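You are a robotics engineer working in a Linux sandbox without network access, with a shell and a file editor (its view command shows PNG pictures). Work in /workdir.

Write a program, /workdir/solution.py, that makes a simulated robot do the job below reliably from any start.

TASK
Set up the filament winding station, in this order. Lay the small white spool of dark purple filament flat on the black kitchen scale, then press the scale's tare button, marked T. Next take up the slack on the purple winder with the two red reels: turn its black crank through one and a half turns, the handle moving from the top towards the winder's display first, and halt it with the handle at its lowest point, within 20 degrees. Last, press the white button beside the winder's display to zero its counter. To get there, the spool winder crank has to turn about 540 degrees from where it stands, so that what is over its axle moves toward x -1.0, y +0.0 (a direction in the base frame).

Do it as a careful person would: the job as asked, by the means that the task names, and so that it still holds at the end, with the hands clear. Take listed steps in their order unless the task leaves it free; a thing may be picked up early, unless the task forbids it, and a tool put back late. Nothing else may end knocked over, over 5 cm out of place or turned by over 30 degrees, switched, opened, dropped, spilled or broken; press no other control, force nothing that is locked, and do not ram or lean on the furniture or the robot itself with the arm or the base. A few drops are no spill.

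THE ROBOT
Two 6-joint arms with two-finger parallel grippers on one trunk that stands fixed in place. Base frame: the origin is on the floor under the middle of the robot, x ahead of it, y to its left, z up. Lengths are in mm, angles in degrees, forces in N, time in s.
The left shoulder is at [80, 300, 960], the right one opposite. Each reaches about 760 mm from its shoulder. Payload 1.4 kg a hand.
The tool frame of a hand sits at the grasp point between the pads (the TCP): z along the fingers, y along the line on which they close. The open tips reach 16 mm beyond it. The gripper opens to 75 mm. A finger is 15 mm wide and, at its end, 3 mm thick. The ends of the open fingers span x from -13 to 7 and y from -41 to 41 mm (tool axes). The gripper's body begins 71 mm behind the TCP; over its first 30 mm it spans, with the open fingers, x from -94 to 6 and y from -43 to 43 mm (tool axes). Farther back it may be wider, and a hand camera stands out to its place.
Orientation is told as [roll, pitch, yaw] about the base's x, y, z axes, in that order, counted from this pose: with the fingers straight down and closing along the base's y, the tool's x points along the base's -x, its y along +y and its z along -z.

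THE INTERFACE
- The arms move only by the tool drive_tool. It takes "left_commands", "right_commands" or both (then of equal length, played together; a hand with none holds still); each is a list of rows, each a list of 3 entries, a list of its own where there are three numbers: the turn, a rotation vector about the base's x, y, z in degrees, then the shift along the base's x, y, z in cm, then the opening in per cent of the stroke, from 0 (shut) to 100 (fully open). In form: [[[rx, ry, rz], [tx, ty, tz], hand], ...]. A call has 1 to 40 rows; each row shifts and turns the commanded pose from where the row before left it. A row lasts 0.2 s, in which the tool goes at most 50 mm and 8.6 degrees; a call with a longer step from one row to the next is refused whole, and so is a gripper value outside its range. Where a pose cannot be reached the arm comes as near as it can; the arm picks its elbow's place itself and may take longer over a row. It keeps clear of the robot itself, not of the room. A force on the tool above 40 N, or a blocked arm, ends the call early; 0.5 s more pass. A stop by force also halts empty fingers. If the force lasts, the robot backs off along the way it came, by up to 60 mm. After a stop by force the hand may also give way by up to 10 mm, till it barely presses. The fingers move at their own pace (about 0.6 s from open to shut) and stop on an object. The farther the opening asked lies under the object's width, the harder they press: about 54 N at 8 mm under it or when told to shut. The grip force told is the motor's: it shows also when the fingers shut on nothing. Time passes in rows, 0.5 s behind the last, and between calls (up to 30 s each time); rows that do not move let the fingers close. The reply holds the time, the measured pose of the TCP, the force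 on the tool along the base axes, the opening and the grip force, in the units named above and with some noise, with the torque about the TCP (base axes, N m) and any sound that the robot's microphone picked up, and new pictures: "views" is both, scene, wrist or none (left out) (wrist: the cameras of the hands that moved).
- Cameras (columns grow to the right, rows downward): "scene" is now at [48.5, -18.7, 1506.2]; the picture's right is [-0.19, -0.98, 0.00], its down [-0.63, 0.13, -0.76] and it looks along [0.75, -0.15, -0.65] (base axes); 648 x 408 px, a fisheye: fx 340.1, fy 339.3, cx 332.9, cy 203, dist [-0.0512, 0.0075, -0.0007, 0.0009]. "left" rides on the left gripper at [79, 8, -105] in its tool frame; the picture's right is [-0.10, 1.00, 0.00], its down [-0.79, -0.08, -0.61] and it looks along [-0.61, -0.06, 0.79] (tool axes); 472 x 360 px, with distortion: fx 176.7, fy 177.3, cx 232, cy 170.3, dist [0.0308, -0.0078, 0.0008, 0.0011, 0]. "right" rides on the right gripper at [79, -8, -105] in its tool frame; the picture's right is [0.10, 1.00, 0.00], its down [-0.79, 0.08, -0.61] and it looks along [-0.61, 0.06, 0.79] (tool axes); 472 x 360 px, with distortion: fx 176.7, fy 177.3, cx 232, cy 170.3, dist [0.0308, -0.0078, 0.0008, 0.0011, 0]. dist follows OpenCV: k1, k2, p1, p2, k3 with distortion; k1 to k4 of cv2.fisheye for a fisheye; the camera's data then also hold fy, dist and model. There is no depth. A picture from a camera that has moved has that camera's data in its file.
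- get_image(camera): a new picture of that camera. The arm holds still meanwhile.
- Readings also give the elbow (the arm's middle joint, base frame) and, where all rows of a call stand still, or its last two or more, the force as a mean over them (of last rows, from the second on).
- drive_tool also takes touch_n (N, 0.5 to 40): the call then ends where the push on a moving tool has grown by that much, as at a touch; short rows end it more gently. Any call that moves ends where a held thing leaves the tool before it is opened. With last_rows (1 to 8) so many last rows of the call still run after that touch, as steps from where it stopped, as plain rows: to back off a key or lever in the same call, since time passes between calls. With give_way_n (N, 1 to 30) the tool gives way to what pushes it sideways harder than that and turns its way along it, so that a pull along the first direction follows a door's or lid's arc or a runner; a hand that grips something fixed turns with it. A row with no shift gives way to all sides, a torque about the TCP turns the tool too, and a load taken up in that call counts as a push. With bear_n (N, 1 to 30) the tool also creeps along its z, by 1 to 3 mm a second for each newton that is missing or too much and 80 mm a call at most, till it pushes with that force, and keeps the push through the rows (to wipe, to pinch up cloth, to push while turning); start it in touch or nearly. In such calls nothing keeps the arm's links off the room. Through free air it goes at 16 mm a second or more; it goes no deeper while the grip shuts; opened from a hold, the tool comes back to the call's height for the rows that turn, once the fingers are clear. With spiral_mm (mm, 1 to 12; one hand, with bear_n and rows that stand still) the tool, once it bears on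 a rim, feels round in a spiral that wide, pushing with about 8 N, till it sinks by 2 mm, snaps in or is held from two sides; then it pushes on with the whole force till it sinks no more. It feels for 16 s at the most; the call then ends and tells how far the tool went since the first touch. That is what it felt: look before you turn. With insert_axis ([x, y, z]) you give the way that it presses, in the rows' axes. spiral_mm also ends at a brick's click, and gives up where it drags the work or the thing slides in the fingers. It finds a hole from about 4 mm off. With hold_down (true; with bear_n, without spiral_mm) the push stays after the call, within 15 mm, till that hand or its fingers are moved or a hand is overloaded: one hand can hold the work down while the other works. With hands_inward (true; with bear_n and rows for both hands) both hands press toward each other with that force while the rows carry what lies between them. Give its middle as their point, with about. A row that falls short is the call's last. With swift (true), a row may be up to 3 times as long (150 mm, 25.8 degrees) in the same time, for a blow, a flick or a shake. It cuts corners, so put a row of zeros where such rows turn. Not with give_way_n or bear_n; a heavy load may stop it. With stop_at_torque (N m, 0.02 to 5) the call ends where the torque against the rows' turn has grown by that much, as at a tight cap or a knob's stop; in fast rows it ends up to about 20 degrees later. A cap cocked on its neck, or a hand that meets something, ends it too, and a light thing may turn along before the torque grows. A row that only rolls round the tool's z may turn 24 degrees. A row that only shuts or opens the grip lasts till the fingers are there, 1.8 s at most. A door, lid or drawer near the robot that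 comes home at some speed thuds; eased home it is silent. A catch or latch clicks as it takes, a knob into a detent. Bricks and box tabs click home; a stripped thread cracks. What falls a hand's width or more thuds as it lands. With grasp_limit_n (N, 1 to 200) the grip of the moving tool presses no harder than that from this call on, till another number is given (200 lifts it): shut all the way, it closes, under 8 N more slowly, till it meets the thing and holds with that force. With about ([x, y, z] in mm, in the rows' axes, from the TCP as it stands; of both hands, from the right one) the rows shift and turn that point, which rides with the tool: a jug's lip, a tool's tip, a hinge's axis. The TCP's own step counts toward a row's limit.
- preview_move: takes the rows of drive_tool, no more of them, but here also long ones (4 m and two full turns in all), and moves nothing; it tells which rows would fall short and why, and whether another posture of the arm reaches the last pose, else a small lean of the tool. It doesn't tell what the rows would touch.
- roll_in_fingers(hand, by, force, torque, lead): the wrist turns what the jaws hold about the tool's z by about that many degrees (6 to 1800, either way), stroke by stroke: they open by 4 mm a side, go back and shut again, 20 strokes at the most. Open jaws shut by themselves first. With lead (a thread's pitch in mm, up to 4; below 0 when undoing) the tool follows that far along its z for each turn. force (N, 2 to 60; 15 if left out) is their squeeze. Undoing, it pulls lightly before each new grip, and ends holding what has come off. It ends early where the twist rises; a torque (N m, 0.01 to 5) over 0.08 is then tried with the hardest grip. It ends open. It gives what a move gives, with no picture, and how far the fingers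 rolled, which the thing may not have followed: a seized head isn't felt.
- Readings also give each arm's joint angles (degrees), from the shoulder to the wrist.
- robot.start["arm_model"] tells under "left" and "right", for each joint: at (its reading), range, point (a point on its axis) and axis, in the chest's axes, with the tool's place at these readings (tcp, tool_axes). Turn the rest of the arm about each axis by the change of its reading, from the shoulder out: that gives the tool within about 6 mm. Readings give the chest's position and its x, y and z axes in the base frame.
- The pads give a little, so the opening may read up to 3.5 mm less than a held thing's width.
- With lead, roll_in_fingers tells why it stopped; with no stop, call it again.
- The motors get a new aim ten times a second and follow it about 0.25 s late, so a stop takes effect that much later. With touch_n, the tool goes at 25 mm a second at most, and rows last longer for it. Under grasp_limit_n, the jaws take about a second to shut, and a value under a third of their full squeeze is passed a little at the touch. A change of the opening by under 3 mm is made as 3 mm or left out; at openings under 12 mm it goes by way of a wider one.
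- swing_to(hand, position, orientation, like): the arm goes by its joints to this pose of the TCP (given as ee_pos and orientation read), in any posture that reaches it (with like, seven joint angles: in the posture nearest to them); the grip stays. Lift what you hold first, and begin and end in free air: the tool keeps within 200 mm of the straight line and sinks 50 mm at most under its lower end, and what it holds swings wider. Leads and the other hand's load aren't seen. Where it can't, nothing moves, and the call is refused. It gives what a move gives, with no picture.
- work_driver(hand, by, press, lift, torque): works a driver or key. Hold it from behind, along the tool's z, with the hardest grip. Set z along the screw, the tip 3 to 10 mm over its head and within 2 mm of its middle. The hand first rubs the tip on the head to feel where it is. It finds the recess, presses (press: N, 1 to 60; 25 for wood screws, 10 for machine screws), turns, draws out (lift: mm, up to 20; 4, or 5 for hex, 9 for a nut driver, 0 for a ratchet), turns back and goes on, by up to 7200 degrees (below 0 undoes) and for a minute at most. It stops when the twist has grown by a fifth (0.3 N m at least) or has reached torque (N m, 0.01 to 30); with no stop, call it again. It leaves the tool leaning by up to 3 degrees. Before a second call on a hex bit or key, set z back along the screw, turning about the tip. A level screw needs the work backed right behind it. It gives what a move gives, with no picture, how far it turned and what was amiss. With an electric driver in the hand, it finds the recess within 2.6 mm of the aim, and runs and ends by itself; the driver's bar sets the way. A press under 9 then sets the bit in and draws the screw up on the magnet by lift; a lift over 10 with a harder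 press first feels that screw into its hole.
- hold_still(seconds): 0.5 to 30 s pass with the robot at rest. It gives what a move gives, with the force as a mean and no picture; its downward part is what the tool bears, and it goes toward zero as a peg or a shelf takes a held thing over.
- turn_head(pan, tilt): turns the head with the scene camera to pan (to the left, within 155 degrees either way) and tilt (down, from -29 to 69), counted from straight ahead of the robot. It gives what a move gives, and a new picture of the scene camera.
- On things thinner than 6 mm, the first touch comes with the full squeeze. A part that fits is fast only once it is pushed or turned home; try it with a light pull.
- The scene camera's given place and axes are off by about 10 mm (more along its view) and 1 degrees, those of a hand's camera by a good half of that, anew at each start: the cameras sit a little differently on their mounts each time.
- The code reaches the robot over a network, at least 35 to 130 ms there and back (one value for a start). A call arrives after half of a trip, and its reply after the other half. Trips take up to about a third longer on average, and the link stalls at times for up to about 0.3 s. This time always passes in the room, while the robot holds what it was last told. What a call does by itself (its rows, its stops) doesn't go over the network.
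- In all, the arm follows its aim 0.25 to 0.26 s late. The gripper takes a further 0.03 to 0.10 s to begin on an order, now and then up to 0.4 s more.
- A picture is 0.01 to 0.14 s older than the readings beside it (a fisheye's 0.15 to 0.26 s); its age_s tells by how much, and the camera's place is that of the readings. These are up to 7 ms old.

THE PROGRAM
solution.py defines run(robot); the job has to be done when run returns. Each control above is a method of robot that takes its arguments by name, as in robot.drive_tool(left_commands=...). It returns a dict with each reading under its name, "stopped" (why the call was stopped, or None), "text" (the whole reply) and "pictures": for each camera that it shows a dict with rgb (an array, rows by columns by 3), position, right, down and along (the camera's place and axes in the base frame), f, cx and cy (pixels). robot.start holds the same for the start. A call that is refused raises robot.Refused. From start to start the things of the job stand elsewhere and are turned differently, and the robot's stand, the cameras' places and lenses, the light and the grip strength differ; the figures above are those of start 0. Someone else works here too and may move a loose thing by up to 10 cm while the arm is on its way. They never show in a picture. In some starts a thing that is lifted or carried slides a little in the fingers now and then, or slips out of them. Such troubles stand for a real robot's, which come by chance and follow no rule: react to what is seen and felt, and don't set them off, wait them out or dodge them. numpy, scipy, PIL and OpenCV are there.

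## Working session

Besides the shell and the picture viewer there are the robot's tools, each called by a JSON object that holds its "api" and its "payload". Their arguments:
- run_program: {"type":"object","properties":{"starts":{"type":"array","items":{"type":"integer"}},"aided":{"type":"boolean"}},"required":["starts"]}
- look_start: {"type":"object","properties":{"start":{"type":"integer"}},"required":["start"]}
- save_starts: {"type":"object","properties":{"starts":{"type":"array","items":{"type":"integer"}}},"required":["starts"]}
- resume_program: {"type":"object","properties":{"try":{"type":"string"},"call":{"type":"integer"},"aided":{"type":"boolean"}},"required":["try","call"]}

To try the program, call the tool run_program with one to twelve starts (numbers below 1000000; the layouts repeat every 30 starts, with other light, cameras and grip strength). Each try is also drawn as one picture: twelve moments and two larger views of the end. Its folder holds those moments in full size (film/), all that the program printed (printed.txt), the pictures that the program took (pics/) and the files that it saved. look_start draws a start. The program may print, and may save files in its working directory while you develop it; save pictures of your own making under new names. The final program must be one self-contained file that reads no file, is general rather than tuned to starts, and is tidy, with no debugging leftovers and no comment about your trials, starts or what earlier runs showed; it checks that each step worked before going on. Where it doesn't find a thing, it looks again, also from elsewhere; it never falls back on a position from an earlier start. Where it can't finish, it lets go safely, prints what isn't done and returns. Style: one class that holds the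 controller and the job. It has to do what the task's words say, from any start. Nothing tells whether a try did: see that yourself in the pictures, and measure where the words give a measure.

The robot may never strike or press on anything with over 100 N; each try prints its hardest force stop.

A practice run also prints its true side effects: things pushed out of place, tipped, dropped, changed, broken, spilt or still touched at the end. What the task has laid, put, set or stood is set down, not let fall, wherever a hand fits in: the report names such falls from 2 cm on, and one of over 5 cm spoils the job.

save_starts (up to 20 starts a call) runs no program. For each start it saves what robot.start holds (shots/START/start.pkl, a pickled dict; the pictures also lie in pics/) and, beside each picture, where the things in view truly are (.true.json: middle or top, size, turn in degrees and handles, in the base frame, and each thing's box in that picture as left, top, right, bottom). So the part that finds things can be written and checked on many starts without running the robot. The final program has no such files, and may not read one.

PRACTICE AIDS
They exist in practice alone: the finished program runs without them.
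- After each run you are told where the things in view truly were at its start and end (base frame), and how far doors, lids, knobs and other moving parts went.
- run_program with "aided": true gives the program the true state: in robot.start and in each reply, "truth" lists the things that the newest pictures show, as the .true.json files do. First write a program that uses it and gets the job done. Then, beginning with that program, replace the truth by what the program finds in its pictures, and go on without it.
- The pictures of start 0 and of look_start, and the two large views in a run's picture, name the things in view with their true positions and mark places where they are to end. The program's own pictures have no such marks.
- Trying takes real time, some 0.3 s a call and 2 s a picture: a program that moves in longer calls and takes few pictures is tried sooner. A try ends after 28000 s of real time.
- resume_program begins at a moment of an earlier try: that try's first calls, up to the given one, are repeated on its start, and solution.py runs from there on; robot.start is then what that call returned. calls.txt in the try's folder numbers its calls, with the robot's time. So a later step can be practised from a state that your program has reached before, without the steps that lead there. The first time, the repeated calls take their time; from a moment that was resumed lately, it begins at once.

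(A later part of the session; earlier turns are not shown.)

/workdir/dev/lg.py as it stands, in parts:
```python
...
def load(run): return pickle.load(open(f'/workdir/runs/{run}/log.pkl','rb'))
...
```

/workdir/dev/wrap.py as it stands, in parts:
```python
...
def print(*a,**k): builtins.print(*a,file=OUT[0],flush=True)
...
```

View /workdir/v/final.png

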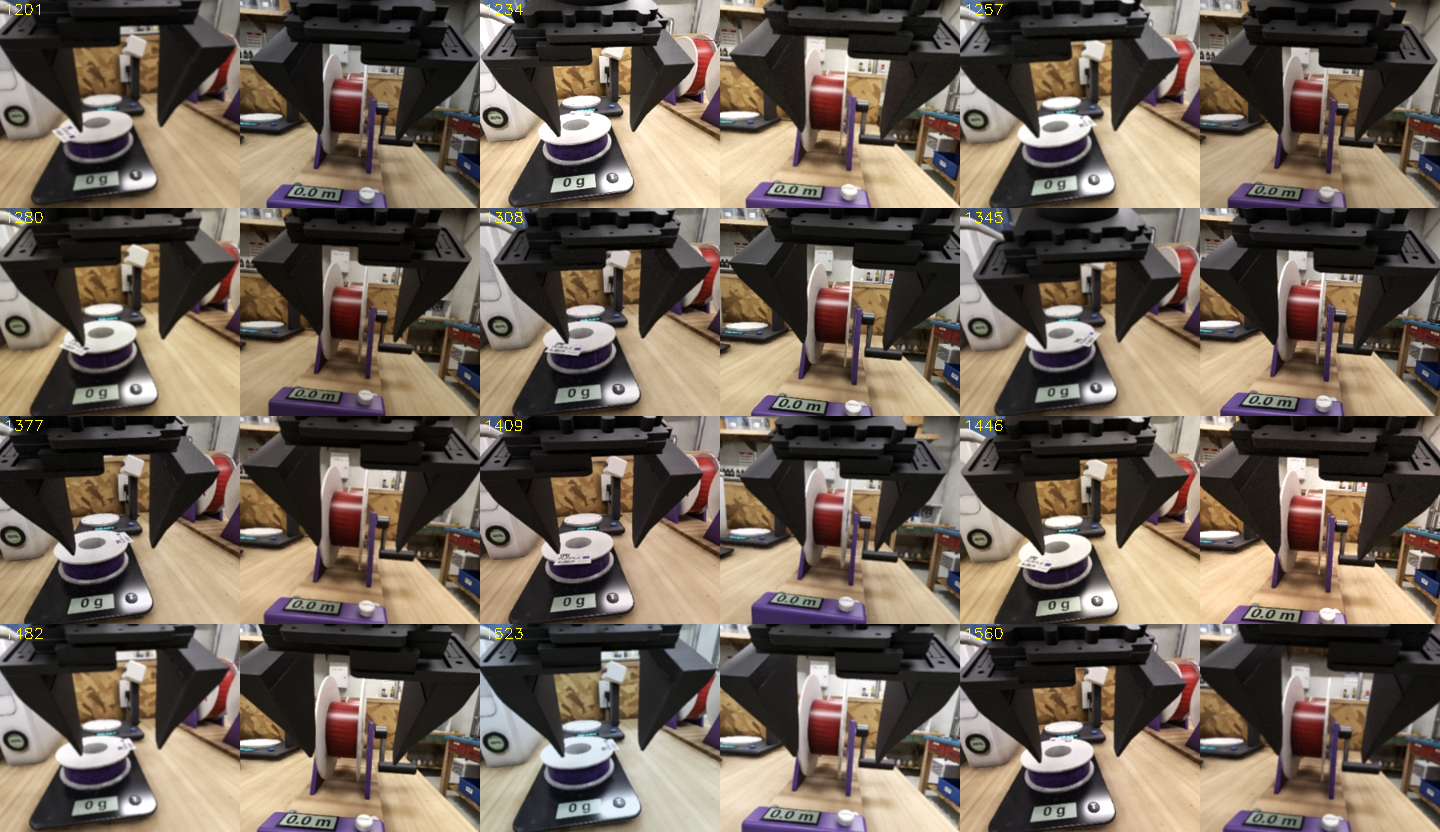

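{"api": "run_program", "payload": {"starts": [48002,150033,271505,333307,410408,502509,618010,700511,777013,840014,912015,990016]}}

```text
start 48002: the program ran to its end; ended at 229 s after 137 calls; force stops 0; side effects: none; picture: runs/019_start48002/film.png
truly, at the start (base frame, mm): part-used spool middle [548.0, 28.0, 881.0], turned 154.0 degrees; kitchen scale pan top [638.0, 250.0, 878.0], turned -90.0 degrees; spool winder crank middle [650.0, -136.0, 993.0], turned to 0.0 degrees (shut 0.0, open 360.0); kitchen scale middle [620.0, 250.0, 869.0], turned -90.0 degrees; model turret middle [550.0, 580.0, 883.0], turned 0.0 degrees; drying bench third drawer middle [680.0, 396.0, 733.0], slid to 0.0 (shut 0.0, open 330.0); printed knob middle [650.0, 580.0, 874.0], turned 0.0 degrees; drying bench fourth drawer middle [680.0, -31.0, 733.0], slid to 0.0 (shut 0.0, open 330.0); turntable scanner start button middle [812.0, 145.0, 895.0], slid to -0.0 (shut 0.0, open 3.0)
truly, at the end (base frame, mm): part-used spool middle [642.0, 248.0, 899.0], turned 153.0 degrees; kitchen scale tare button middle [534.0, 195.0, 879.0], slid to -0.0 (shut 0.0, open 2.0); spool winder crank middle [650.0, -136.0, 987.0], turned to 539.2 degrees (shut 0.0, open 360.0); model turret middle [550.0, 580.0, 883.0], turned 0.0 degrees; dark gel tin middle [540.0, 695.0, 870.0], turned -80.0 degrees; load bracket middle [615.0, 670.0, 882.0], turned -70.0 degrees; printed knob middle [650.0, 580.0, 874.0], turned 0.0 degrees; load bracket middle [615.0, 750.0, 882.0], turned -90.0 degrees; kitchen scale middle [620.0, 250.0, 869.0], turned -90.0 degrees; lab oven heat dial middle [694.0, 720.0, 990.0], turned to 0.0 degrees (shut 0.0, open 180.0);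 lab oven start button middle [700.0, 720.0, 920.0], slid to -0.0 (shut 0.0, open 3.0)
truly, parts that move: spool winder crank turns from 0 (shut) to 360 (open) degrees: 0 at the start, -0.2 to 539.2 on the way, 539.2 at the end; drying bench third drawer slides from 0 (shut) to 330 (open) mm: 0 at the start, 0 to 0 on the way, 0 at the end; drying bench fourth drawer slides from 0 (shut) to 330 (open) mm: 0 at the start, 0 to 0 on the way, 0 at the end; turntable scanner start button slides from 0 (shut) to 3 (open) mm: -0 at the start, -0 to -0 on the way, -0 at the end; lab oven heat dial turns from 0 (shut) to 180 (open) degrees: 0 at the start, 0 to 0 on the way, 0 at the end; lab oven start button slides from 0 (shut) to 3 (open) mm: -0 at the start, -0 to -0 on the way, -0 at the end; right spare dry box lid turns from 0 (shut) to 115 (open) degrees: -0 at the start, -0 to -0 on the way, -0 at the end; turntable scanner table turns from 0 (shut) to 360 (open) degrees: -0 at the start, -0 to -0 on the way, -0 at the end
Done: lay the spool on the scale
Done: tare the scale
Done: turn the crank
Done: zero the counter

start 150033: the program ran to its end; ended at 208 s after 127 calls; force stops 0; side effects: none; picture: runs/019_start150033/film.png
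truly, at the start (base frame, mm): part-used spool middle [562.0, 67.0, 881.0], turned -65.0 degrees; kitchen scale pan top [638.0, 300.0, 878.0], turned -90.0 degrees; kitchen scale tare button middle [534.0, 245.0, 879.0], slid to -0.0 (shut 0.0, open 2.0); spool winder crank middle [650.0, -86.0, 993.0], turned to 0.0 degrees (shut 0.0, open 360.0); spool winder zero button middle [502.0, -125.0, 900.0], slid to -0.0 (shut 0.0, open 3.0); kitchen scale middle [620.0, 300.0, 869.0], turned -90.0 degrees; drying bench third drawer middle [680.0, 446.0, 733.0], slid to 0.0 (shut 0.0, open 330.0); model turret middle [550.0, 630.0, 883.0], turned 0.0 degrees; printed knob middle [650.0, 630.0, 874.0], turned 0.0 degrees; drying bench fourth drawer middle [680.0, 19.0, 733.0], slid to 0.0 (shut 0.0, open 330.0)
truly, at the end (base frame, mm): part-used spool middle [640.0, 302.0, 899.0], turned -62.0 degrees; kitchen scale tare button middle [534.0, 245.0, 879.0], slid to -0.0 (shut 0.0, open 2.0); spool winder crank middle [650.0, -86.0, 987.0], turned to 534.3 degrees (shut 0.0, open 360.0); model turret middle [550.0, 630.0, 883.0], turned 0.0 degrees; printed knob middle [650.0, 630.0, 874.0], turned 0.0 degrees; kitchen scale middle [620.0, 300.0, 869.0], turned -90.0 degrees; load bracket middle [615.0, 720.0, 882.0], turned -70.0 degrees; load bracket middle [615.0, 800.0, 882.0], turned -90.0 degrees; drying bench third drawer middle [680.0, 446.0, 733.0], slid to 0.0 (shut 0.0, open 330.0)
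truly, parts that move: kitchen scale tare button slides from 0 (shut) to 2 (open) mm: -0 at the start, -0 to 0.9 on the way, -0 at the end; spool winder crank turns from 0 (shut) to 360 (open) degrees: 0 at the start, -0.1 to 534.3 on the way, 534.3 at the end; spool winder zero button slides from 0 (shut) to 3 (open) mm: -0 at the start, -0 to 3 on the way, -0 at the end; drying bench third drawer slides from 0 (shut) to 330 (open) mm: 0 at the start, 0 to 0 on the way, 0 at the end; drying bench fourth drawer slides from 0 (shut) to 330 (open) mm: 0 at the start, 0 to 0 on the way, 0 at the end; right spare dry box lid turns from 0 (shut) to 115 (open) degrees: -0 at the start, -0 to -0 on the way, -0 at the end; turntable scanner table turns from 0 (shut) to 360 (open) degrees: -0 at the start, -0 to -0 on the way, -0 at the end; turntable scanner start button slides from 0 (shut) to 3 (open) mm: -0 at the start, -0 to -0 on the way, -0 at the end
Done: lay the spool on the scale
Done: tare the scale
Done: turn the crank
Done: zero the counter

start 271505: the program ran to its end; ended at 197 s after 128 calls; force stops 0; side effects: none; picture: runs/019_start271505/film.png
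truly, at the start (base frame, mm): part-used spool middle [584.0, 64.0, 881.0], turned 161.0 degrees; kitchen scale pan top [638.0, 250.0, 878.0], turned -90.0 degrees; spool winder crank middle [650.0, -136.0, 993.0], turned to 0.0 degrees (shut 0.0, open 360.0); kitchen scale middle [620.0, 250.0, 869.0], turned -90.0 degrees; model turret middle [550.0, 580.0, 883.0], turned 0.0 degrees; drying bench third drawer middle [680.0, 396.0, 733.0], slid to 0.0 (shut 0.0, open 330.0); printed knob middle [650.0, 580.0, 874.0], turned 0.0 degrees; drying bench fourth drawer middle [680.0, -31.0, 733.0], slid to 0.0 (shut 0.0, open 330.0); turntable scanner start button middle [812.0, 145.0, 895.0], slid to -0.0 (shut 0.0, open 3.0)
truly, at the end (base frame, mm): part-used spool middle [640.0, 253.0, 899.0], turned 161.0 degrees; kitchen scale tare button middle [534.0, 195.0, 879.0], slid to -0.0 (shut 0.0, open 2.0); spool winder crank middle [650.0, -136.0, 987.0], turned to 541.4 degrees (shut 0.0, open 360.0); model turret middle [550.0, 580.0, 883.0], turned 0.0 degrees; dark gel tin middle [540.0, 695.0, 870.0], turned -80.0 degrees; load bracket middle [615.0, 670.0, 882.0], turned -70.0 degrees; printed knob middle [650.0, 580.0, 874.0], turned 0.0 degrees; load bracket middle [615.0, 750.0, 882.0], turned -90.0 degrees; kitchen scale middle [620.0, 250.0, 869.0], turned -90.0 degrees; lab oven heat dial middle [694.0, 720.0, 990.0], turned to 0.0 degrees (shut 0.0, open 180.0); lab oven start button middle [700.0, 720.0, 920.0], slid to -0.0 (shut 0.0, open 3.0)
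truly, parts that move: spool winder crank turns from 0 (shut) to 360 (open) degrees: 0 at the start, -0.2 to 541.4 on the way, 541.4 at the end; drying bench third drawer slides from 0 (shut) to 330 (open) mm: 0 at the start, 0 to 0 on the way, 0 at the end; drying bench fourth drawer slides from 0 (shut) to 330 (open) mm: 0 at the start, 0 to 0 on the way, 0 at the end; turntable scanner start button slides from 0 (shut) to 3 (open) mm: -0 at the start, -0 to -0 on the way, -0 at the end; lab oven heat dial turns from 0 (shut) to 180 (open) degrees: 0 at the start, 0 to 0 on the way, 0 at the end; lab oven start button slides from 0 (shut) to 3 (open) mm: -0 at the start, -0 to -0 on the way, -0 at the end; right spare dry box lid turns from 0 (shut) to 115 (open) degrees: -0 at the start, -0 to -0 on the way, -0 at the end; turntable scanner table turns from 0 (shut) to 360 (open) degrees: -0 at the start, -0 to -0 on the way, -0 at the end
Done: lay the spool on the scale
Done: tare the scale
Done: turn the crank
Done: zero the counter

start 333307: the program ran to its end; ended at 200 s after 126 calls; force stops 0; side effects: none; picture: runs/019_start333307/film.png
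truly, at the start (base frame, mm): part-used spool middle [533.0, 72.0, 881.0], turned 85.0 degrees; kitchen scale pan top [638.0, 250.0, 878.0], turned -90.0 degrees; spool winder crank middle [650.0, -136.0, 993.0], turned to 0.0 degrees (shut 0.0, open 360.0); spool winder zero button middle [502.0, -175.0, 900.0], slid to -0.0 (shut 0.0, open 3.0); kitchen scale middle [620.0, 250.0, 869.0], turned -90.0 degrees; model turret middle [550.0, 580.0, 883.0], turned 0.0 degrees; drying bench third drawer middle [680.0, 396.0, 733.0], slid to 0.0 (shut 0.0, open 330.0); printed knob middle [650.0, 580.0, 874.0], turned 0.0 degrees; drying bench fourth drawer middle [680.0, -31.0, 733.0], slid to 0.0 (shut 0.0, open 330.0); turntable scanner start button middle [812.0, 145.0, 895.0], slid to -0.0 (shut 0.0, open 3.0); right spare dry box middle [820.0, 430.0, 986.0], turned -90.0 degrees
truly, at the end (base frame, mm): part-used spool middle [643.0, 245.0, 899.0], turned 86.0 degrees; kitchen scale tare button middle [534.0, 195.0, 879.0], slid to -0.0 (shut 0.0, open 2.0); spool winder crank middle [650.0, -136.0, 987.0], turned to 536.3 degrees (shut 0.0, open 360.0); model turret middle [550.0, 580.0, 883.0], turned 0.0 degrees; dark gel tin middle [540.0, 695.0, 870.0], turned -80.0 degrees; printed knob middle [650.0, 580.0, 874.0], turned 0.0 degrees; load bracket middle [615.0, 670.0, 882.0], turned -70.0 degrees; kitchen scale middle [620.0, 250.0, 869.0], turned -90.0 degrees; load bracket middle [615.0, 750.0, 882.0], turned -90.0 degrees; lab oven heat dial middle [694.0, 720.0, 990.0], turned to 0.0 degrees (shut 0.0, open 180.0); lab oven start button middle [700.0, 720.0, 920.0], slid to -0.0 (shut 0.0, open 3.0); drying bench third drawer middle [680.0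, 396.0, 733.0], slid to 0.0 (shut 0.0, open 330.0)
truly, parts that move: spool winder crank turns from 0 (shut) to 360 (open) degrees: 0 at the start, 0 to 536.3 on the way, 536.3 at the end; spool winder zero button slides from 0 (shut) to 3 (open) mm: -0 at the start, -0 to 3 on the way, -0 at the end; drying bench third drawer slides from 0 (shut) to 330 (open) mm: 0 at the start, 0 to 0 on the way, 0 at the end; drying bench fourth drawer slides from 0 (shut) to 330 (open) mm: 0 at the start, 0 to 0 on the way, 0 at the end; turntable scanner start button slides from 0 (shut) to 3 (open) mm: -0 at the start, -0 to -0 on the way, -0 at the end; lab oven heat dial turns from 0 (shut) to 180 (open) degrees: 0 at the start, 0 to 0 on the way, 0 at the end; lab oven start button slides from 0 (shut) to 3 (open) mm: -0 at the start, -0 to -0 on the way, -0 at the end; turntable scanner table turns from 0 (shut) to 360 (open) degrees: -0 at the start, -0 to -0 on the way, -0 at the end
Done: lay the spool on the scale
Done: tare the scale
Done: turn the crank
Done: zero the counter

start 410408: the program ran to its end; ended at 226 s after 140 calls; force stops 0; side effects: none; picture: runs/019_start410408/film.png
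truly, at the start (base frame, mm): part-used spool middle [656.0, 50.0, 881.0], turned 48.0 degrees; kitchen scale pan top [638.0, 250.0, 878.0], turned -90.0 degrees; spool winder crank middle [650.0, -136.0, 993.0], turned to 0.0 degrees (shut 0.0, open 360.0); kitchen scale middle [620.0, 250.0, 869.0], turned -90.0 degrees; model turret middle [550.0, 580.0, 883.0], turned 0.0 degrees; drying bench third drawer middle [680.0, 396.0, 733.0], slid to 0.0 (shut 0.0, open 330.0); printed knob middle [650.0, 580.0, 874.0], turned 0.0 degrees; drying bench fourth drawer middle [680.0, -31.0, 733.0], slid to 0.0 (shut 0.0, open 330.0); load bracket middle [615.0, 670.0, 882.0], turned -70.0 degrees; turntable scanner start button middle [812.0, 145.0, 895.0], slid to -0.0 (shut 0.0, open 3.0); right spare dry box middle [820.0, 430.0, 986.0], turned -90.0 degrees
truly, at the end (base frame, mm): part-used spool middle [639.0, 253.0, 899.0], turned 44.0 degrees; kitchen scale tare button middle [534.0, 195.0, 879.0], slid to -0.0 (shut 0.0, open 2.0); spool winder crank middle [650.0, -136.0, 987.0], turned to 539.5 degrees (shut 0.0, open 360.0); model turret middle [550.0, 580.0, 883.0], turned 0.0 degrees; dark gel tin middle [540.0, 695.0, 870.0], turned -80.0 degrees; printed knob middle [650.0, 580.0, 874.0], turned 0.0 degrees; load bracket middle [615.0, 670.0, 882.0], turned -70.0 degrees; kitchen scale middle [620.0, 250.0, 869.0], turned -90.0 degrees; load bracket middle [615.0, 750.0, 882.0], turned -90.0 degrees; lab oven heat dial middle [694.0, 720.0, 990.0], turned to 0.0 degrees (shut 0.0, open 180.0); lab oven start button middle [700.0, 720.0, 920.0], slid to -0.0 (shut 0.0, open 3.0)
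truly, parts that move: spool winder crank turns from 0 (shut) to 360 (open) degrees: 0 at the start, 0 to 539.5 on the way, 539.5 at the end; drying bench third drawer slides from 0 (shut) to 330 (open) mm: 0 at the start, 0 to 0 on the way, 0 at the end; drying bench fourth drawer slides from 0 (shut) to 330 (open) mm: 0 at the start, 0 to 0 on the way, 0 at the end; turntable scanner start button slides from 0 (shut) to 3 (open) mm: -0 at the start, -0 to -0 on the way, -0 at the end; lab oven heat dial turns from 0 (shut) to 180 (open) degrees: 0 at the start, 0 to 0 on the way, 0 at the end; lab oven start button slides from 0 (shut) to 3 (open) mm: -0 at the start, -0 to -0 on the way, -0 at the end; right spare dry box lid turns from 0 (shut) to 115 (open) degrees: -0 at the start, -0 to -0 on the way, -0 at the end; turntable scanner table turns from 0 (shut) to 360 (open) degrees: -0 at the start, -0 to -0 on the way, -0 at the end
Done: lay the spool on the scale
Done: tare the scale
Done: turn the crank
Done: zero the counter

start 502509: the program ran to its end; ended at 206 s after 126 calls; force stops 0; side effects: none; picture: runs/019_start502509/film.png
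truly, at the start (base frame, mm): part-used spool middle [617.0, 33.0, 881.0], turned 50.0 degrees; kitchen scale pan top [638.0, 250.0, 878.0], turned -90.0 degrees; spool winder crank middle [650.0, -136.0, 993.0], turned to 0.0 degrees (shut 0.0, open 360.0); spool winder zero button middle [502.0, -175.0, 900.0], slid to -0.0 (shut 0.0, open 3.0); kitchen scale middle [620.0, 250.0, 869.0], turned -90.0 degrees; model turret middle [550.0, 580.0, 883.0], turned 0.0 degrees; drying bench third drawer middle [680.0, 396.0, 733.0], slid to 0.0 (shut 0.0, open 330.0); printed knob middle [650.0, 580.0, 874.0], turned 0.0 degrees; drying bench fourth drawer middle [680.0, -31.0, 733.0], slid to 0.0 (shut 0.0, open 330.0); turntable scanner start button middle [812.0, 145.0, 895.0], slid to -0.0 (shut 0.0, open 3.0)
truly, at the end (base frame, mm): part-used spool middle [643.0, 245.0, 899.0], turned 51.0 degrees; kitchen scale tare button middle [534.0, 195.0, 879.0], slid to -0.0 (shut 0.0, open 2.0); spool winder crank middle [649.0, -136.0, 987.0], turned to 531.3 degrees (shut 0.0, open 360.0); model turret middle [550.0, 580.0, 883.0], turned 0.0 degrees; dark gel tin middle [540.0, 695.0, 870.0], turned -80.0 degrees; printed knob middle [650.0, 580.0, 874.0], turned 0.0 degrees; load bracket middle [615.0, 670.0, 882.0], turned -70.0 degrees; load bracket middle [615.0, 750.0, 882.0], turned -90.0 degrees; kitchen scale middle [620.0, 250.0, 869.0], turned -90.0 degrees; lab oven heat dial middle [694.0, 720.0, 990.0], turned to 0.0 degrees (shut 0.0, open 180.0); lab oven start button middle [700.0, 720.0, 920.0], slid to -0.0 (shut 0.0, open 3.0)
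truly, parts that move: spool winder crank turns from 0 (shut) to 360 (open) degrees: 0 at the start, -0.4 to 531.3 on the way, 531.3 at the end; spool winder zero button slides from 0 (shut) to 3 (open) mm: -0 at the start, -0 to 2.7 on the way, -0 at the end; drying bench third drawer slides from 0 (shut) to 330 (open) mm: 0 at the start, 0 to 0 on the way, 0 at the end; drying bench fourth drawer slides from 0 (shut) to 330 (open) mm: 0 at the start, 0 to 0 on the way, 0 at the end; turntable scanner start button slides from 0 (shut) to 3 (open) mm: -0 at the start, -0 to -0 on the way, -0 at the end; lab oven heat dial turns from 0 (shut) to 180 (open) degrees: 0 at the start, 0 to 0 on the way, 0 at the end; lab oven start button slides from 0 (shut) to 3 (open) mm: -0 at the start, -0 to -0 on the way, -0 at the end; right spare dry box lid turns from 0 (shut) to 115 (open) degrees: -0 at the start, -0 to -0 on the way, -0 at the end
Done: lay the spool on the scale
Done: tare the scale
Done: turn the crank
Done: zero the counter

start 618010: the program ran to its end; ended at 202 s after 127 calls; force stops 0; side effects: none; picture: runs/019_start618010/film.png
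truly, at the start (base frame, mm): part-used spool middle [549.0, 100.0, 881.0], turned -156.0 degrees; kitchen scale pan top [638.0, 300.0, 878.0], turned -90.0 degrees; kitchen scale tare button middle [534.0, 245.0, 879.0], slid to -0.0 (shut 0.0, open 2.0); spool winder crank middle [650.0, -86.0, 993.0], turned to 0.0 degrees (shut 0.0, open 360.0); spool winder zero button middle [502.0, -125.0, 900.0], slid to -0.0 (shut 0.0, open 3.0); kitchen scale middle [620.0, 300.0, 869.0], turned -90.0 degrees; drying bench third drawer middle [680.0, 446.0, 733.0], slid to 0.0 (shut 0.0, open 330.0); printed knob middle [650.0, 630.0, 874.0], turned 0.0 degrees; drying bench fourth drawer middle [680.0, 19.0, 733.0], slid to 0.0 (shut 0.0, open 330.0)
truly, at the end (base frame, mm): part-used spool middle [642.0, 296.0, 899.0], turned -155.0 degrees; kitchen scale tare button middle [534.0, 245.0, 879.0], slid to -0.0 (shut 0.0, open 2.0); spool winder crank middle [650.0, -86.0, 987.0], turned to 543.8 degrees (shut 0.0, open 360.0); model turret middle [550.0, 630.0, 883.0], turned 0.0 degrees; printed knob middle [650.0, 630.0, 874.0], turned 0.0 degrees; kitchen scale middle [620.0, 300.0, 869.0], turned -90.0 degrees; load bracket middle [615.0, 720.0, 882.0], turned -70.0 degrees; drying bench third drawer middle [680.0, 446.0, 733.0], slid to 0.0 (shut 0.0, open 330.0); load bracket middle [615.0, 800.0, 882.0], turned -90.0 degrees
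truly, parts that move: kitchen scale tare button slides from 0 (shut) to 2 (open) mm: -0 at the start, -0 to 2 on the way, -0 at the end; spool winder crank turns from 0 (shut) to 360 (open) degrees: 0 at the start, 0 to 543.8 on the way, 543.8 at the end; spool winder zero button slides from 0 (shut) to 3 (open) mm: -0 at the start, -0 to 3 on the way, -0 at the end; drying bench third drawer slides from 0 (shut) to 330 (open) mm: 0 at the start, 0 to 0 on the way, 0 at the end; drying bench fourth drawer slides from 0 (shut) to 330 (open) mm: 0 at the start, 0 to 0 on the way, 0 at the end; turntable scanner table turns from 0 (shut) to 360 (open) degrees: -0 at the start, -0 to -0 on the way, -0 at the end; right spare dry box lid turns from 0 (shut) to 115 (open) degrees: -0 at the start, -0 to -0 on the way, -0 at the end; turntable scanner start button slides from 0 (shut) to 3 (open) mm: -0 at the start, -0 to -0 on the way, -0 at the end
Done: lay the spool on the scale
Done: tare the scale
Done: turn the crank
Done: zero the counter

start 700511: the program ran to its end; ended at 196 s after 126 calls; force stops 0; side effects: none; picture: runs/019_start700511/film.png
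truly, at the start (base frame, mm): part-used spool middle [647.0, 53.0, 881.0], turned 89.0 degrees; kitchen scale pan top [638.0, 250.0, 878.0], turned -90.0 degrees; spool winder crank middle [650.0, -136.0, 993.0], turned to 0.0 degrees (shut 0.0, open 360.0); spool winder zero button middle [502.0, -175.0, 900.0], slid to -0.0 (shut 0.0, open 3.0); kitchen scale middle [620.0, 250.0, 869.0], turned -90.0 degrees; model turret middle [550.0, 580.0, 883.0], turned 0.0 degrees; drying bench third drawer middle [680.0, 396.0, 733.0], slid to 0.0 (shut 0.0, open 330.0); printed knob middle [650.0, 580.0, 874.0], turned 0.0 degrees; drying bench fourth drawer middle [680.0, -31.0, 733.0], slid to 0.0 (shut 0.0, open 330.0); load bracket middle [615.0, 670.0, 882.0], turned -70.0 degrees; turntable scanner start button middle [812.0, 145.0, 895.0], slid to -0.0 (shut 0.0, open 3.0)
truly, at the end (base frame, mm): part-used spool middle [637.0, 252.0, 899.0], turned 87.0 degrees; kitchen scale tare button middle [534.0, 195.0, 879.0], slid to -0.0 (shut 0.0, open 2.0); spool winder crank middle [650.0, -136.0, 987.0], turned to 546.1 degrees (shut 0.0, open 360.0); spool winder zero button middle [502.0, -175.0, 900.0], slid to -0.0 (shut 0.0, open 3.0); model turret middle [550.0, 580.0, 883.0], turned 0.0 degrees; dark gel tin middle [540.0, 695.0, 870.0], turned -80.0 degrees; load bracket middle [615.0, 670.0, 882.0], turned -70.0 degrees; printed knob middle [650.0, 580.0, 874.0], turned 0.0 degrees; load bracket middle [615.0, 750.0, 882.0], turned -90.0 degrees; kitchen scale middle [620.0, 250.0, 869.0], turned -90.0 degrees; lab oven heat dial middle [694.0, 720.0, 990.0], turned to 0.0 degrees (shut 0.0, open 180.0); lab oven start button middle [700.0, 720.0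, 920.0], slid to -0.0 (shut 0.0, open 3.0)
truly, parts that move: spool winder crank turns from 0 (shut) to 360 (open) degrees: 0 at the start, -0.1 to 546.1 on the way, 546.1 at the end; spool winder zero button slides from 0 (shut) to 3 (open) mm: -0 at the start, -0 to 3 on the way, -0 at the end; drying bench third drawer slides from 0 (shut) to 330 (open) mm: 0 at the start, 0 to 0 on the way, 0 at the end; drying bench fourth drawer slides from 0 (shut) to 330 (open) mm: 0 at the start, 0 to 0 on the way, 0 at the end; turntable scanner start button slides from 0 (shut) to 3 (open) mm: -0 at the start, -0 to -0 on the way, -0 at the end; lab oven heat dial turns from 0 (shut) to 180 (open) degrees: 0 at the start, 0 to 0 on the way, 0 at the end; lab oven start button slides from 0 (shut) to 3 (open) mm: -0 at the start, -0 to -0 on the way, -0 at the end; turntable scanner table turns from 0 (shut) to 360 (open) degrees: -0 at the start, -0 to -0 on the way, -0 at the end
Done: lay the spool on the scale
Done: tare the scale
Done: turn the crank
Done: zero the counter

start 777013: the program ran to its end; ended at 206 s after 127 calls; force stops 0; side effects: none; picture: runs/019_start777013/film.png
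truly, at the start (base frame, mm): part-used spool middle [620.0, 19.0, 881.0], turned 103.0 degrees; kitchen scale pan top [638.0, 250.0, 878.0], turned -90.0 degrees; spool winder crank middle [650.0, -136.0, 993.0], turned to 0.0 degrees (shut 0.0, open 360.0); spool winder zero button middle [502.0, -175.0, 900.0], slid to -0.0 (shut 0.0, open 3.0); kitchen scale middle [620.0, 250.0, 869.0], turned -90.0 degrees; model turret middle [550.0, 580.0, 883.0], turned 0.0 degrees; drying bench third drawer middle [680.0, 396.0, 733.0], slid to 0.0 (shut 0.0, open 330.0); printed knob middle [650.0, 580.0, 874.0], turned 0.0 degrees; drying bench fourth drawer middle [680.0, -31.0, 733.0], slid to 0.0 (shut 0.0, open 330.0); turntable scanner start button middle [812.0, 145.0, 895.0], slid to -0.0 (shut 0.0, open 3.0)
truly, at the end (base frame, mm): part-used spool middle [644.0, 247.0, 899.0], turned 102.0 degrees; kitchen scale tare button middle [534.0, 195.0, 879.0], slid to -0.0 (shut 0.0, open 2.0); spool winder crank middle [650.0, -136.0, 987.0], turned to 540.7 degrees (shut 0.0, open 360.0); model turret middle [550.0, 580.0, 883.0], turned 0.0 degrees; dark gel tin middle [540.0, 695.0, 870.0], turned -80.0 degrees; printed knob middle [650.0, 580.0, 874.0], turned 0.0 degrees; load bracket middle [615.0, 670.0, 882.0], turned -70.0 degrees; kitchen scale middle [620.0, 250.0, 869.0], turned -90.0 degrees; load bracket middle [615.0, 750.0, 882.0], turned -90.0 degrees; lab oven heat dial middle [694.0, 720.0, 990.0], turned to 0.0 degrees (shut 0.0, open 180.0); lab oven start button middle [700.0, 720.0, 920.0], slid to -0.0 (shut 0.0, open 3.0); drying bench third drawer middle [680.0, 396.0, 733.0], slid to 0.0 (shut 0.0, open 330.0)
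truly, parts that move: spool winder crank turns from 0 (shut) to 360 (open) degrees: 0 at the start, 0 to 540.7 on the way, 540.7 at the end; spool winder zero button slides from 0 (shut) to 3 (open) mm: -0 at the start, -0 to 2.1 on the way, -0 at the end; drying bench third drawer slides from 0 (shut) to 330 (open) mm: 0 at the start, 0 to 0 on the way, 0 at the end; drying bench fourth drawer slides from 0 (shut) to 330 (open) mm: 0 at the start, 0 to 0 on the way, 0 at the end; turntable scanner start button slides from 0 (shut) to 3 (open) mm: -0 at the start, -0 to -0 on the way, -0 at the end; lab oven heat dial turns from 0 (shut) to 180 (open) degrees: 0 at the start, 0 to 0 on the way, 0 at the end; lab oven start button slides from 0 (shut) to 3 (open) mm: -0 at the start, -0 to -0 on the way, -0 at the end; right spare dry box lid turns from 0 (shut) to 115 (open) degrees: -0 at the start, -0 to -0 on the way, -0 at the end
Done: lay the spool on the scale
Done: tare the scale
Done: turn the crank
Done: zero the counter

start 840014: the program ran to its end; ended at 214 s after 129 calls; force stops 0; side effects: none; picture: runs/019_start840014/film.png
truly, at the start (base frame, mm): part-used spool middle [590.0, 43.0, 881.0], turned -174.0 degrees; kitchen scale pan top [638.0, 250.0, 878.0], turned -90.0 degrees; spool winder crank middle [650.0, -136.0, 993.0], turned to 0.0 degrees (shut 0.0, open 360.0); kitchen scale middle [620.0, 250.0, 869.0], turned -90.0 degrees; model turret middle [550.0, 580.0, 883.0], turned 0.0 degrees; drying bench third drawer middle [680.0, 396.0, 733.0], slid to 0.0 (shut 0.0, open 330.0); printed knob middle [650.0, 580.0, 874.0], turned 0.0 degrees; drying bench fourth drawer middle [680.0, -31.0, 733.0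], slid to 0.0 (shut 0.0, open 330.0); load bracket middle [615.0, 670.0, 882.0], turned -70.0 degrees; turntable scanner start button middle [812.0, 145.0, 895.0], slid to -0.0 (shut 0.0, open 3.0)
truly, at the end (base frame, mm): part-used spool middle [644.0, 250.0, 899.0], turned -173.0 degrees; kitchen scale tare button middle [534.0, 195.0, 879.0], slid to -0.0 (shut 0.0, open 2.0); spool winder crank middle [650.0, -136.0, 987.0], turned to 534.4 degrees (shut 0.0, open 360.0); model turret middle [550.0, 580.0, 883.0], turned 0.0 degrees; dark gel tin middle [540.0, 695.0, 870.0], turned -80.0 degrees; load bracket middle [615.0, 670.0, 882.0], turned -70.0 degrees; printed knob middle [650.0, 580.0, 874.0], turned 0.0 degrees; load bracket middle [615.0, 750.0, 882.0], turned -90.0 degrees; kitchen scale middle [620.0, 250.0, 869.0], turned -90.0 degrees; lab oven heat dial middle [694.0, 720.0, 990.0], turned to 0.0 degrees (shut 0.0, open 180.0); lab oven start button middle [700.0, 720.0, 920.0], slid to -0.0 (shut 0.0, open 3.0)
truly, parts that move: spool winder crank turns from 0 (shut) to 360 (open) degrees: 0 at the start, 0 to 534.4 on the way, 534.4 at the end; drying bench third drawer slides from 0 (shut) to 330 (open) mm: 0 at the start, 0 to 0 on the way, 0 at the end; drying bench fourth drawer slides from 0 (shut) to 330 (open) mm: 0 at the start, 0 to 0 on the way, 0 at the end; turntable scanner start button slides from 0 (shut) to 3 (open) mm: -0 at the start, -0 to -0 on the way, -0 at the end; lab oven heat dial turns from 0 (shut) to 180 (open) degrees: 0 at the start, 0 to 0 on the way, 0 at the end; lab oven start button slides from 0 (shut) to 3 (open) mm: -0 at the start, -0 to -0 on the way, -0 at the end; right spare dry box lid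 turns from 0 (shut) to 115 (open) degrees: -0 at the start, -0 to -0 on the way, -0 at the end; turntable scanner table turns from 0 (shut) to 360 (open) degrees: -0 at the start, -0 to -0 on the way, -0 at the end
Done: lay the spool on the scale
Done: tare the scale
Done: turn the crank
Done: zero the counter

start 912015: the program ran to its end; ended at 226 s after 138 calls; force stops 0; side effects: none; picture: runs/019_start912015/film.png
truly, at the start (base frame, mm): part-used spool middle [632.0, 73.0, 881.0], turned 85.0 degrees; kitchen scale pan top [638.0, 250.0, 878.0], turned -90.0 degrees; spool winder crank middle [650.0, -136.0, 993.0], turned to 0.0 degrees (shut 0.0, open 360.0); spool winder zero button middle [502.0, -175.0, 900.0], slid to -0.0 (shut 0.0, open 3.0); kitchen scale middle [620.0, 250.0, 869.0], turned -90.0 degrees; model turret middle [550.0, 580.0, 883.0], turned 0.0 degrees; drying bench third drawer middle [680.0, 396.0, 733.0], slid to 0.0 (shut 0.0, open 330.0); printed knob middle [650.0, 580.0, 874.0], turned 0.0 degrees; drying bench fourth drawer middle [680.0, -31.0, 733.0], slid to 0.0 (shut 0.0, open 330.0); turntable scanner start button middle [812.0, 145.0, 895.0], slid to -0.0 (shut 0.0, open 3.0); right spare dry box middle [820.0, 430.0, 986.0], turned -90.0 degrees
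truly, at the end (base frame, mm): part-used spool middle [644.0, 246.0, 899.0], turned 86.0 degrees; kitchen scale tare button middle [534.0, 195.0, 879.0], slid to -0.0 (shut 0.0, open 2.0); spool winder crank middle [650.0, -136.0, 987.0], turned to 539.7 degrees (shut 0.0, open 360.0); model turret middle [550.0, 580.0, 883.0], turned 0.0 degrees; dark gel tin middle [540.0, 695.0, 870.0], turned -80.0 degrees; printed knob middle [650.0, 580.0, 874.0], turned 0.0 degrees; load bracket middle [615.0, 670.0, 882.0], turned -70.0 degrees; dark gel tin middle [540.0, 790.0, 870.0], turned -86.0 degrees; kitchen scale middle [620.0, 250.0, 869.0], turned -90.0 degrees; load bracket middle [615.0, 750.0, 882.0], turned -90.0 degrees; lab oven heat dial middle [694.0, 720.0, 990.0], turned to 0.0 degrees (shut 0.0, open 180.0); lab oven start button middle [700.0, 720.0, 920.0], slid to -0.0 (shut 0.0, open 3.0)
truly, parts that move: spool winder crank turns from 0 (shut) to 360 (open) degrees: 0 at the start, 0 to 539.7 on the way, 539.7 at the end; spool winder zero button slides from 0 (shut) to 3 (open) mm: -0 at the start, -0 to 2.9 on the way, -0 at the end; drying bench third drawer slides from 0 (shut) to 330 (open) mm: 0 at the start, 0 to 0 on the way, 0 at the end; drying bench fourth drawer slides from 0 (shut) to 330 (open) mm: 0 at the start, 0 to 0 on the way, 0 at the end; turntable scanner start button slides from 0 (shut) to 3 (open) mm: -0 at the start, -0 to -0 on the way, -0 at the end; lab oven heat dial turns from 0 (shut) to 180 (open) degrees: 0 at the start, 0 to 0 on the way, 0 at the end; lab oven start button slides from 0 (shut) to 3 (open) mm: -0 at the start, -0 to -0 on the way, -0 at the end; turntable scanner table turns from 0 (shut)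 to 360 (open) degrees: -0 at the start, -0 to -0 on the way, -0 at the end
Done: lay the spool on the scale
Done: tare the scale
Done: turn the crank
Done: zero the counter

start 990016: the program ran to its end; ended at 208 s after 139 calls; force stops 0; side effects: none; picture: runs/019_start990016/film.png
truly, at the start (base frame, mm): part-used spool middle [555.0, 32.0, 881.0], turned 130.0 degrees; kitchen scale pan top [638.0, 250.0, 878.0], turned -90.0 degrees; spool winder crank middle [650.0, -136.0, 993.0], turned to 0.0 degrees (shut 0.0, open 360.0); spool winder zero button middle [502.0, -175.0, 900.0], slid to -0.0 (shut 0.0, open 3.0); kitchen scale middle [620.0, 250.0, 869.0], turned -90.0 degrees; model turret middle [550.0, 580.0, 883.0], turned 0.0 degrees; drying bench third drawer middle [680.0, 396.0, 733.0], slid to 0.0 (shut 0.0, open 330.0); printed knob middle [650.0, 580.0, 874.0], turned 0.0 degrees; drying bench fourth drawer middle [680.0, -31.0, 733.0], slid to 0.0 (shut 0.0, open 330.0); load bracket middle [615.0, 670.0, 882.0], turned -70.0 degrees; turntable scanner start button middle [812.0, 145.0, 895.0], slid to -0.0 (shut 0.0, open 3.0); right spare dry box middle [820.0, 430.0, 986.0], turned -90.0 degrees
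truly, at the end (base frame, mm): part-used spool middle [637.0, 248.0, 899.0], turned 132.0 degrees; kitchen scale tare button middle [534.0, 195.0, 879.0], slid to -0.0 (shut 0.0, open 2.0); spool winder crank middle [650.0, -136.0, 987.0], turned to 543.6 degrees (shut 0.0, open 360.0); model turret middle [550.0, 580.0, 883.0], turned 0.0 degrees; dark gel tin middle [540.0, 695.0, 870.0], turned -80.0 degrees; printed knob middle [650.0, 580.0, 874.0], turned 0.0 degrees; load bracket middle [615.0, 670.0, 882.0], turned -70.0 degrees; dark gel tin middle [540.0, 790.0, 870.0], turned -86.0 degrees; kitchen scale middle [620.0, 250.0, 869.0], turned -90.0 degrees; load bracket middle [615.0, 750.0, 882.0], turned -90.0 degrees; lab oven heat dial middle [694.0, 720.0, 990.0], turned to 0.0 degrees (shut 0.0, open 180.0)
truly, parts that move: spool winder crank turns from 0 (shut) to 360 (open) degrees: 0 at the start, 0 to 543.6 on the way, 543.6 at the end; spool winder zero button slides from 0 (shut) to 3 (open) mm: -0 at the start, -0 to 3 on the way, -0 at the end; drying bench third drawer slides from 0 (shut) to 330 (open) mm: 0 at the start, 0 to 0 on the way, 0 at the end; drying bench fourth drawer slides from 0 (shut) to 330 (open) mm: 0 at the start, 0 to 0 on the way, 0 at the end; turntable scanner start button slides from 0 (shut) to 3 (open) mm: -0 at the start, -0 to -0 on the way, -0 at the end; lab oven heat dial turns from 0 (shut) to 180 (open) degrees: 0 at the start, 0 to 0 on the way, 0 at the end; lab oven start button slides from 0 (shut) to 3 (open) mm: -0 at the start, -0 to -0 on the way, -0 at the end; right spare dry box lid turns from 0 (shut) to 115 (open) degrees: -0 at the start, -0 to -0 on the way, -0 at the end
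Done: lay the spool on the scale
Done: tare the scale
Done: turn the crank
Done: zero the counter
```

```bash
cd /workdir; cmp solution.py runs/019_start990016/solution.py && echo same file; python3 - <<'E'
import glob,cv2,numpy as np
T=[]
for d in sorted(glob.glob('/workdir/runs/019_*')):
    l=sorted(glob.glob(d+'/pics/*left.png'))[-1]; r=sorted(glob.glob(d+'/pics/*right.png'))[-1]
    a=np.hstack([cv2.imread(f)[::-1,::-1][130:320,100:330] for f in (l,r)]).copy()
    cv2.putText(a,d.split('start')[1],(3,14),0,.5,(0,255,255),1); T.append(a)
    print(d.split('start')[1],len(glob.glob(d+'/pics/*left.png')),len(glob.glob(d+'/pics/*right.png')),end=' | ')
cv2.imwrite('/workdir/v/final2.png',np.vstack([np.hstack(T[i:i+3]) for i in range(0,12,3)]))
E
```

```text
same file
150033 10 7 | 271505 10 7 | 333307 10 7 | 410408 10 9 | 48002 10 9 | 502509 10 7 | 618010 10 7 | 700511 10 7 | 777013 10 7 | 840014 10 7 | 912015 10 9 | 990016 12 7 | 
```

View /workdir/v/final2.png

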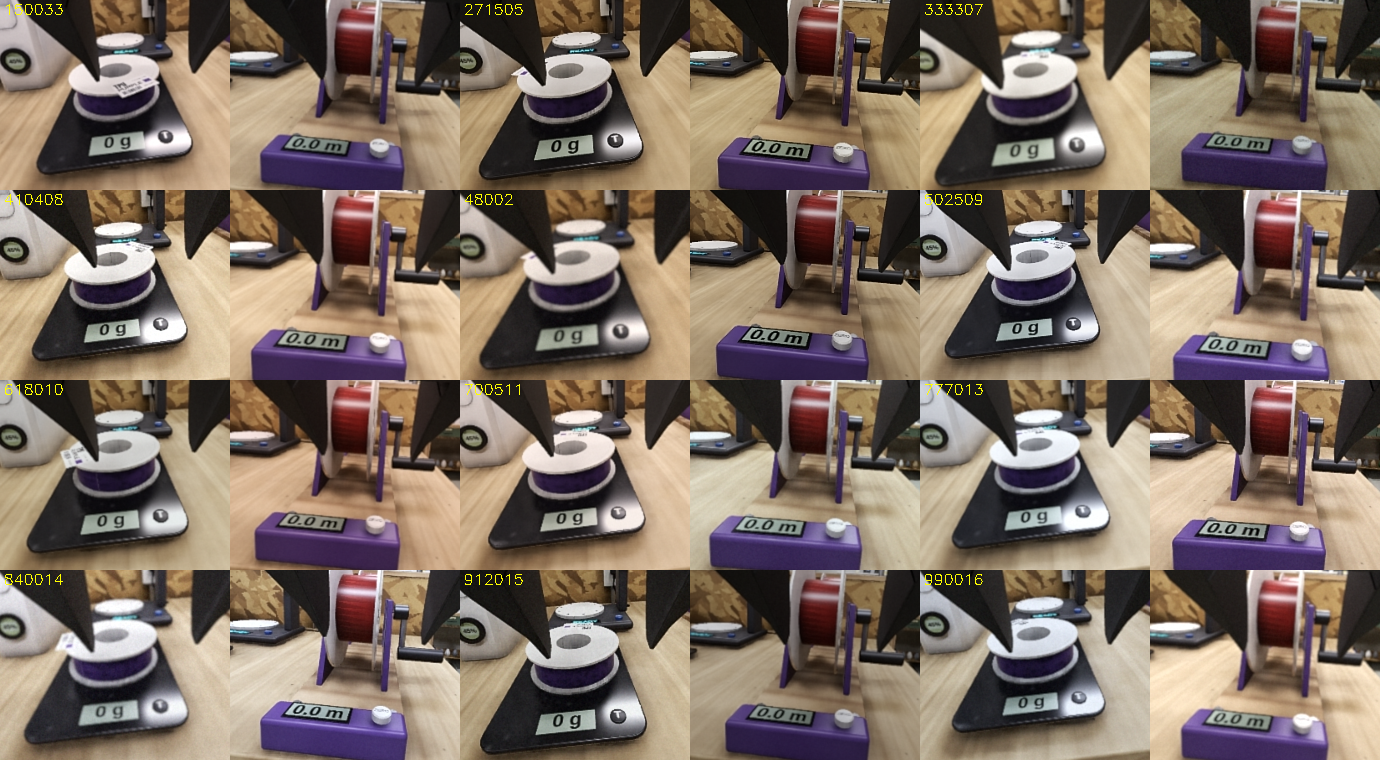

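```bash
cd /workdir; python3 - <<'E'
import glob,cv2,numpy as np
F=sorted(glob.glob('/workdir/runs/019_start990016/pics/*left.png'))[-5:]; print([f[-12:] for f in F])
cv2.imwrite('/workdir/v/t.png',np.hstack([cv2.imread(f)[::-1,::-1][110:350,110:370] for f in F]))
for d in sorted(glob.glob('/workdir/runs/018_*')): print(d.split('start')[1],len(glob.glob(d+'/pics/*left.png')),len(glob.glob(d+'/pics/*right.png')),end=' | ')
E
sed -n 28,50p runs/019_start990016/calls.txt | tr '\n' ';'
```

```text
['034_left.png', '037_left.png', '050_left.png', '054_left.png', '062_left.png']
1201 16 7 | 1234 10 7 | 1257 16 7 | 1280 10 7 | 1308 16 7 | 1345 10 7 | 1377 16 7 | 1409 10 7 | 1446 16 7 | 1482 10 7 | 1523 10 7 | 1560 10 7 | 28 40.0 s get_image;29 42.5 s drive_tool;30 43.6 s drive_tool;31 43.7 s get_image;32 44.8 s drive_tool;33 45.8 s drive_tool;34 46.7 s drive_tool;35 47.7 s drive_tool;36 48.6 s drive_tool;37 49.6 s drive_tool;38 50.6 s drive_tool;39 51.7 s drive_tool;40 53.1 s drive_tool;41 54.2 s drive_tool;42 54.3 s get_image;43 56.8 s drive_tool;44 58.0 s drive_tool;45 58.0 s get_image;46 59.2 s drive_tool;47 60.2 s drive_tool;48 61.1 s drive_tool;49 62.1 s drive_tool;50 63.4 s drive_tool;
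```

View /workdir/v/t.png

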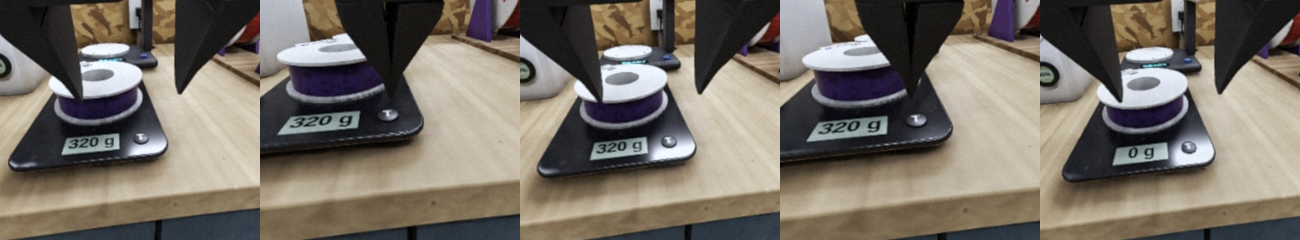

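```bash
cd /workdir; python3 - <<'E'
import glob,json,numpy as np
for s in (410408,48002,912015,777013):
    print(s,[(f.split('/')[-1][:3],np.round(json.load(open(f))['position']).astype(int).tolist()) for f in sorted(glob.glob(f'/workdir/runs/019_start{s}/pics/*right.json'))[3:]])
E
```

```text
410408 [('138', [418, -442, 1059]), ('141', [490, -226, 1002]), ('151', [419, -445, 1052]), ('153', [344, -143, 1021]), ('156', [372, -178, 977]), ('166', [354, -162, 1015])]
48002 [('136', [420, -447, 1059]), ('140', [489, -236, 1002]), ('149', [419, -448, 1054]), ('151', [337, -176, 1015]), ('155', [373, -190, 978]), ('163', [356, -176, 1015])]
912015 [('136', [414, -445, 1056]), ('139', [485, -238, 1000]), ('149', [412, -448, 1055]), ('151', [336, -176, 1009]), ('154', [368, -192, 978]), ('164', [351, -176, 1014])]
777013 [('137', [413, -449, 1064]), ('139', [369, -163, 1011]), ('142', [366, -183, 975]), ('151', [350, -164, 1016])]
```

```bash
cd /workdir && ls -l solution.py && cmp solution.py dev/job.py && echo identical && python3 -c "import ast;t=ast.parse(open('solution.py').read());print([ (type(n).__name__, n.name) for n in t.body if hasattr(n,'name')])" && grep -nE "open\(|truth|pickle|np\.load|imread|imwrite|\.save\(" solution.py; wc -l solution.py
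```

```text
-rw-r--r-- 1 agent agent 33377 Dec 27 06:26 solution.py
identical
[('FunctionDef', 'rot'), ('FunctionDef', 'spin'), ('FunctionDef', 'turn_between'), ('FunctionDef', 'lean'), ('FunctionDef', 'pointing'), ('FunctionDef', 'slab'), ('FunctionDef', 'disc'), ('FunctionDef', 'wheel'), ('FunctionDef', 'finger'), ('FunctionDef', 'handle_place'), ('FunctionDef', 'handle'), ('FunctionDef', 'project'), ('FunctionDef', 'moved'), ('FunctionDef', 'smooth'), ('FunctionDef', 'sample'), ('FunctionDef', 'contrast'), ('FunctionDef', 'outline'), ('FunctionDef', 'edges'), ('FunctionDef', 'edge_offsets'), ('FunctionDef', 'refine'), ('FunctionDef', 'match'), ('FunctionDef', 'shows_zero'), ('ClassDef', 'Station'), ('FunctionDef', 'run')]
715 solution.py
```

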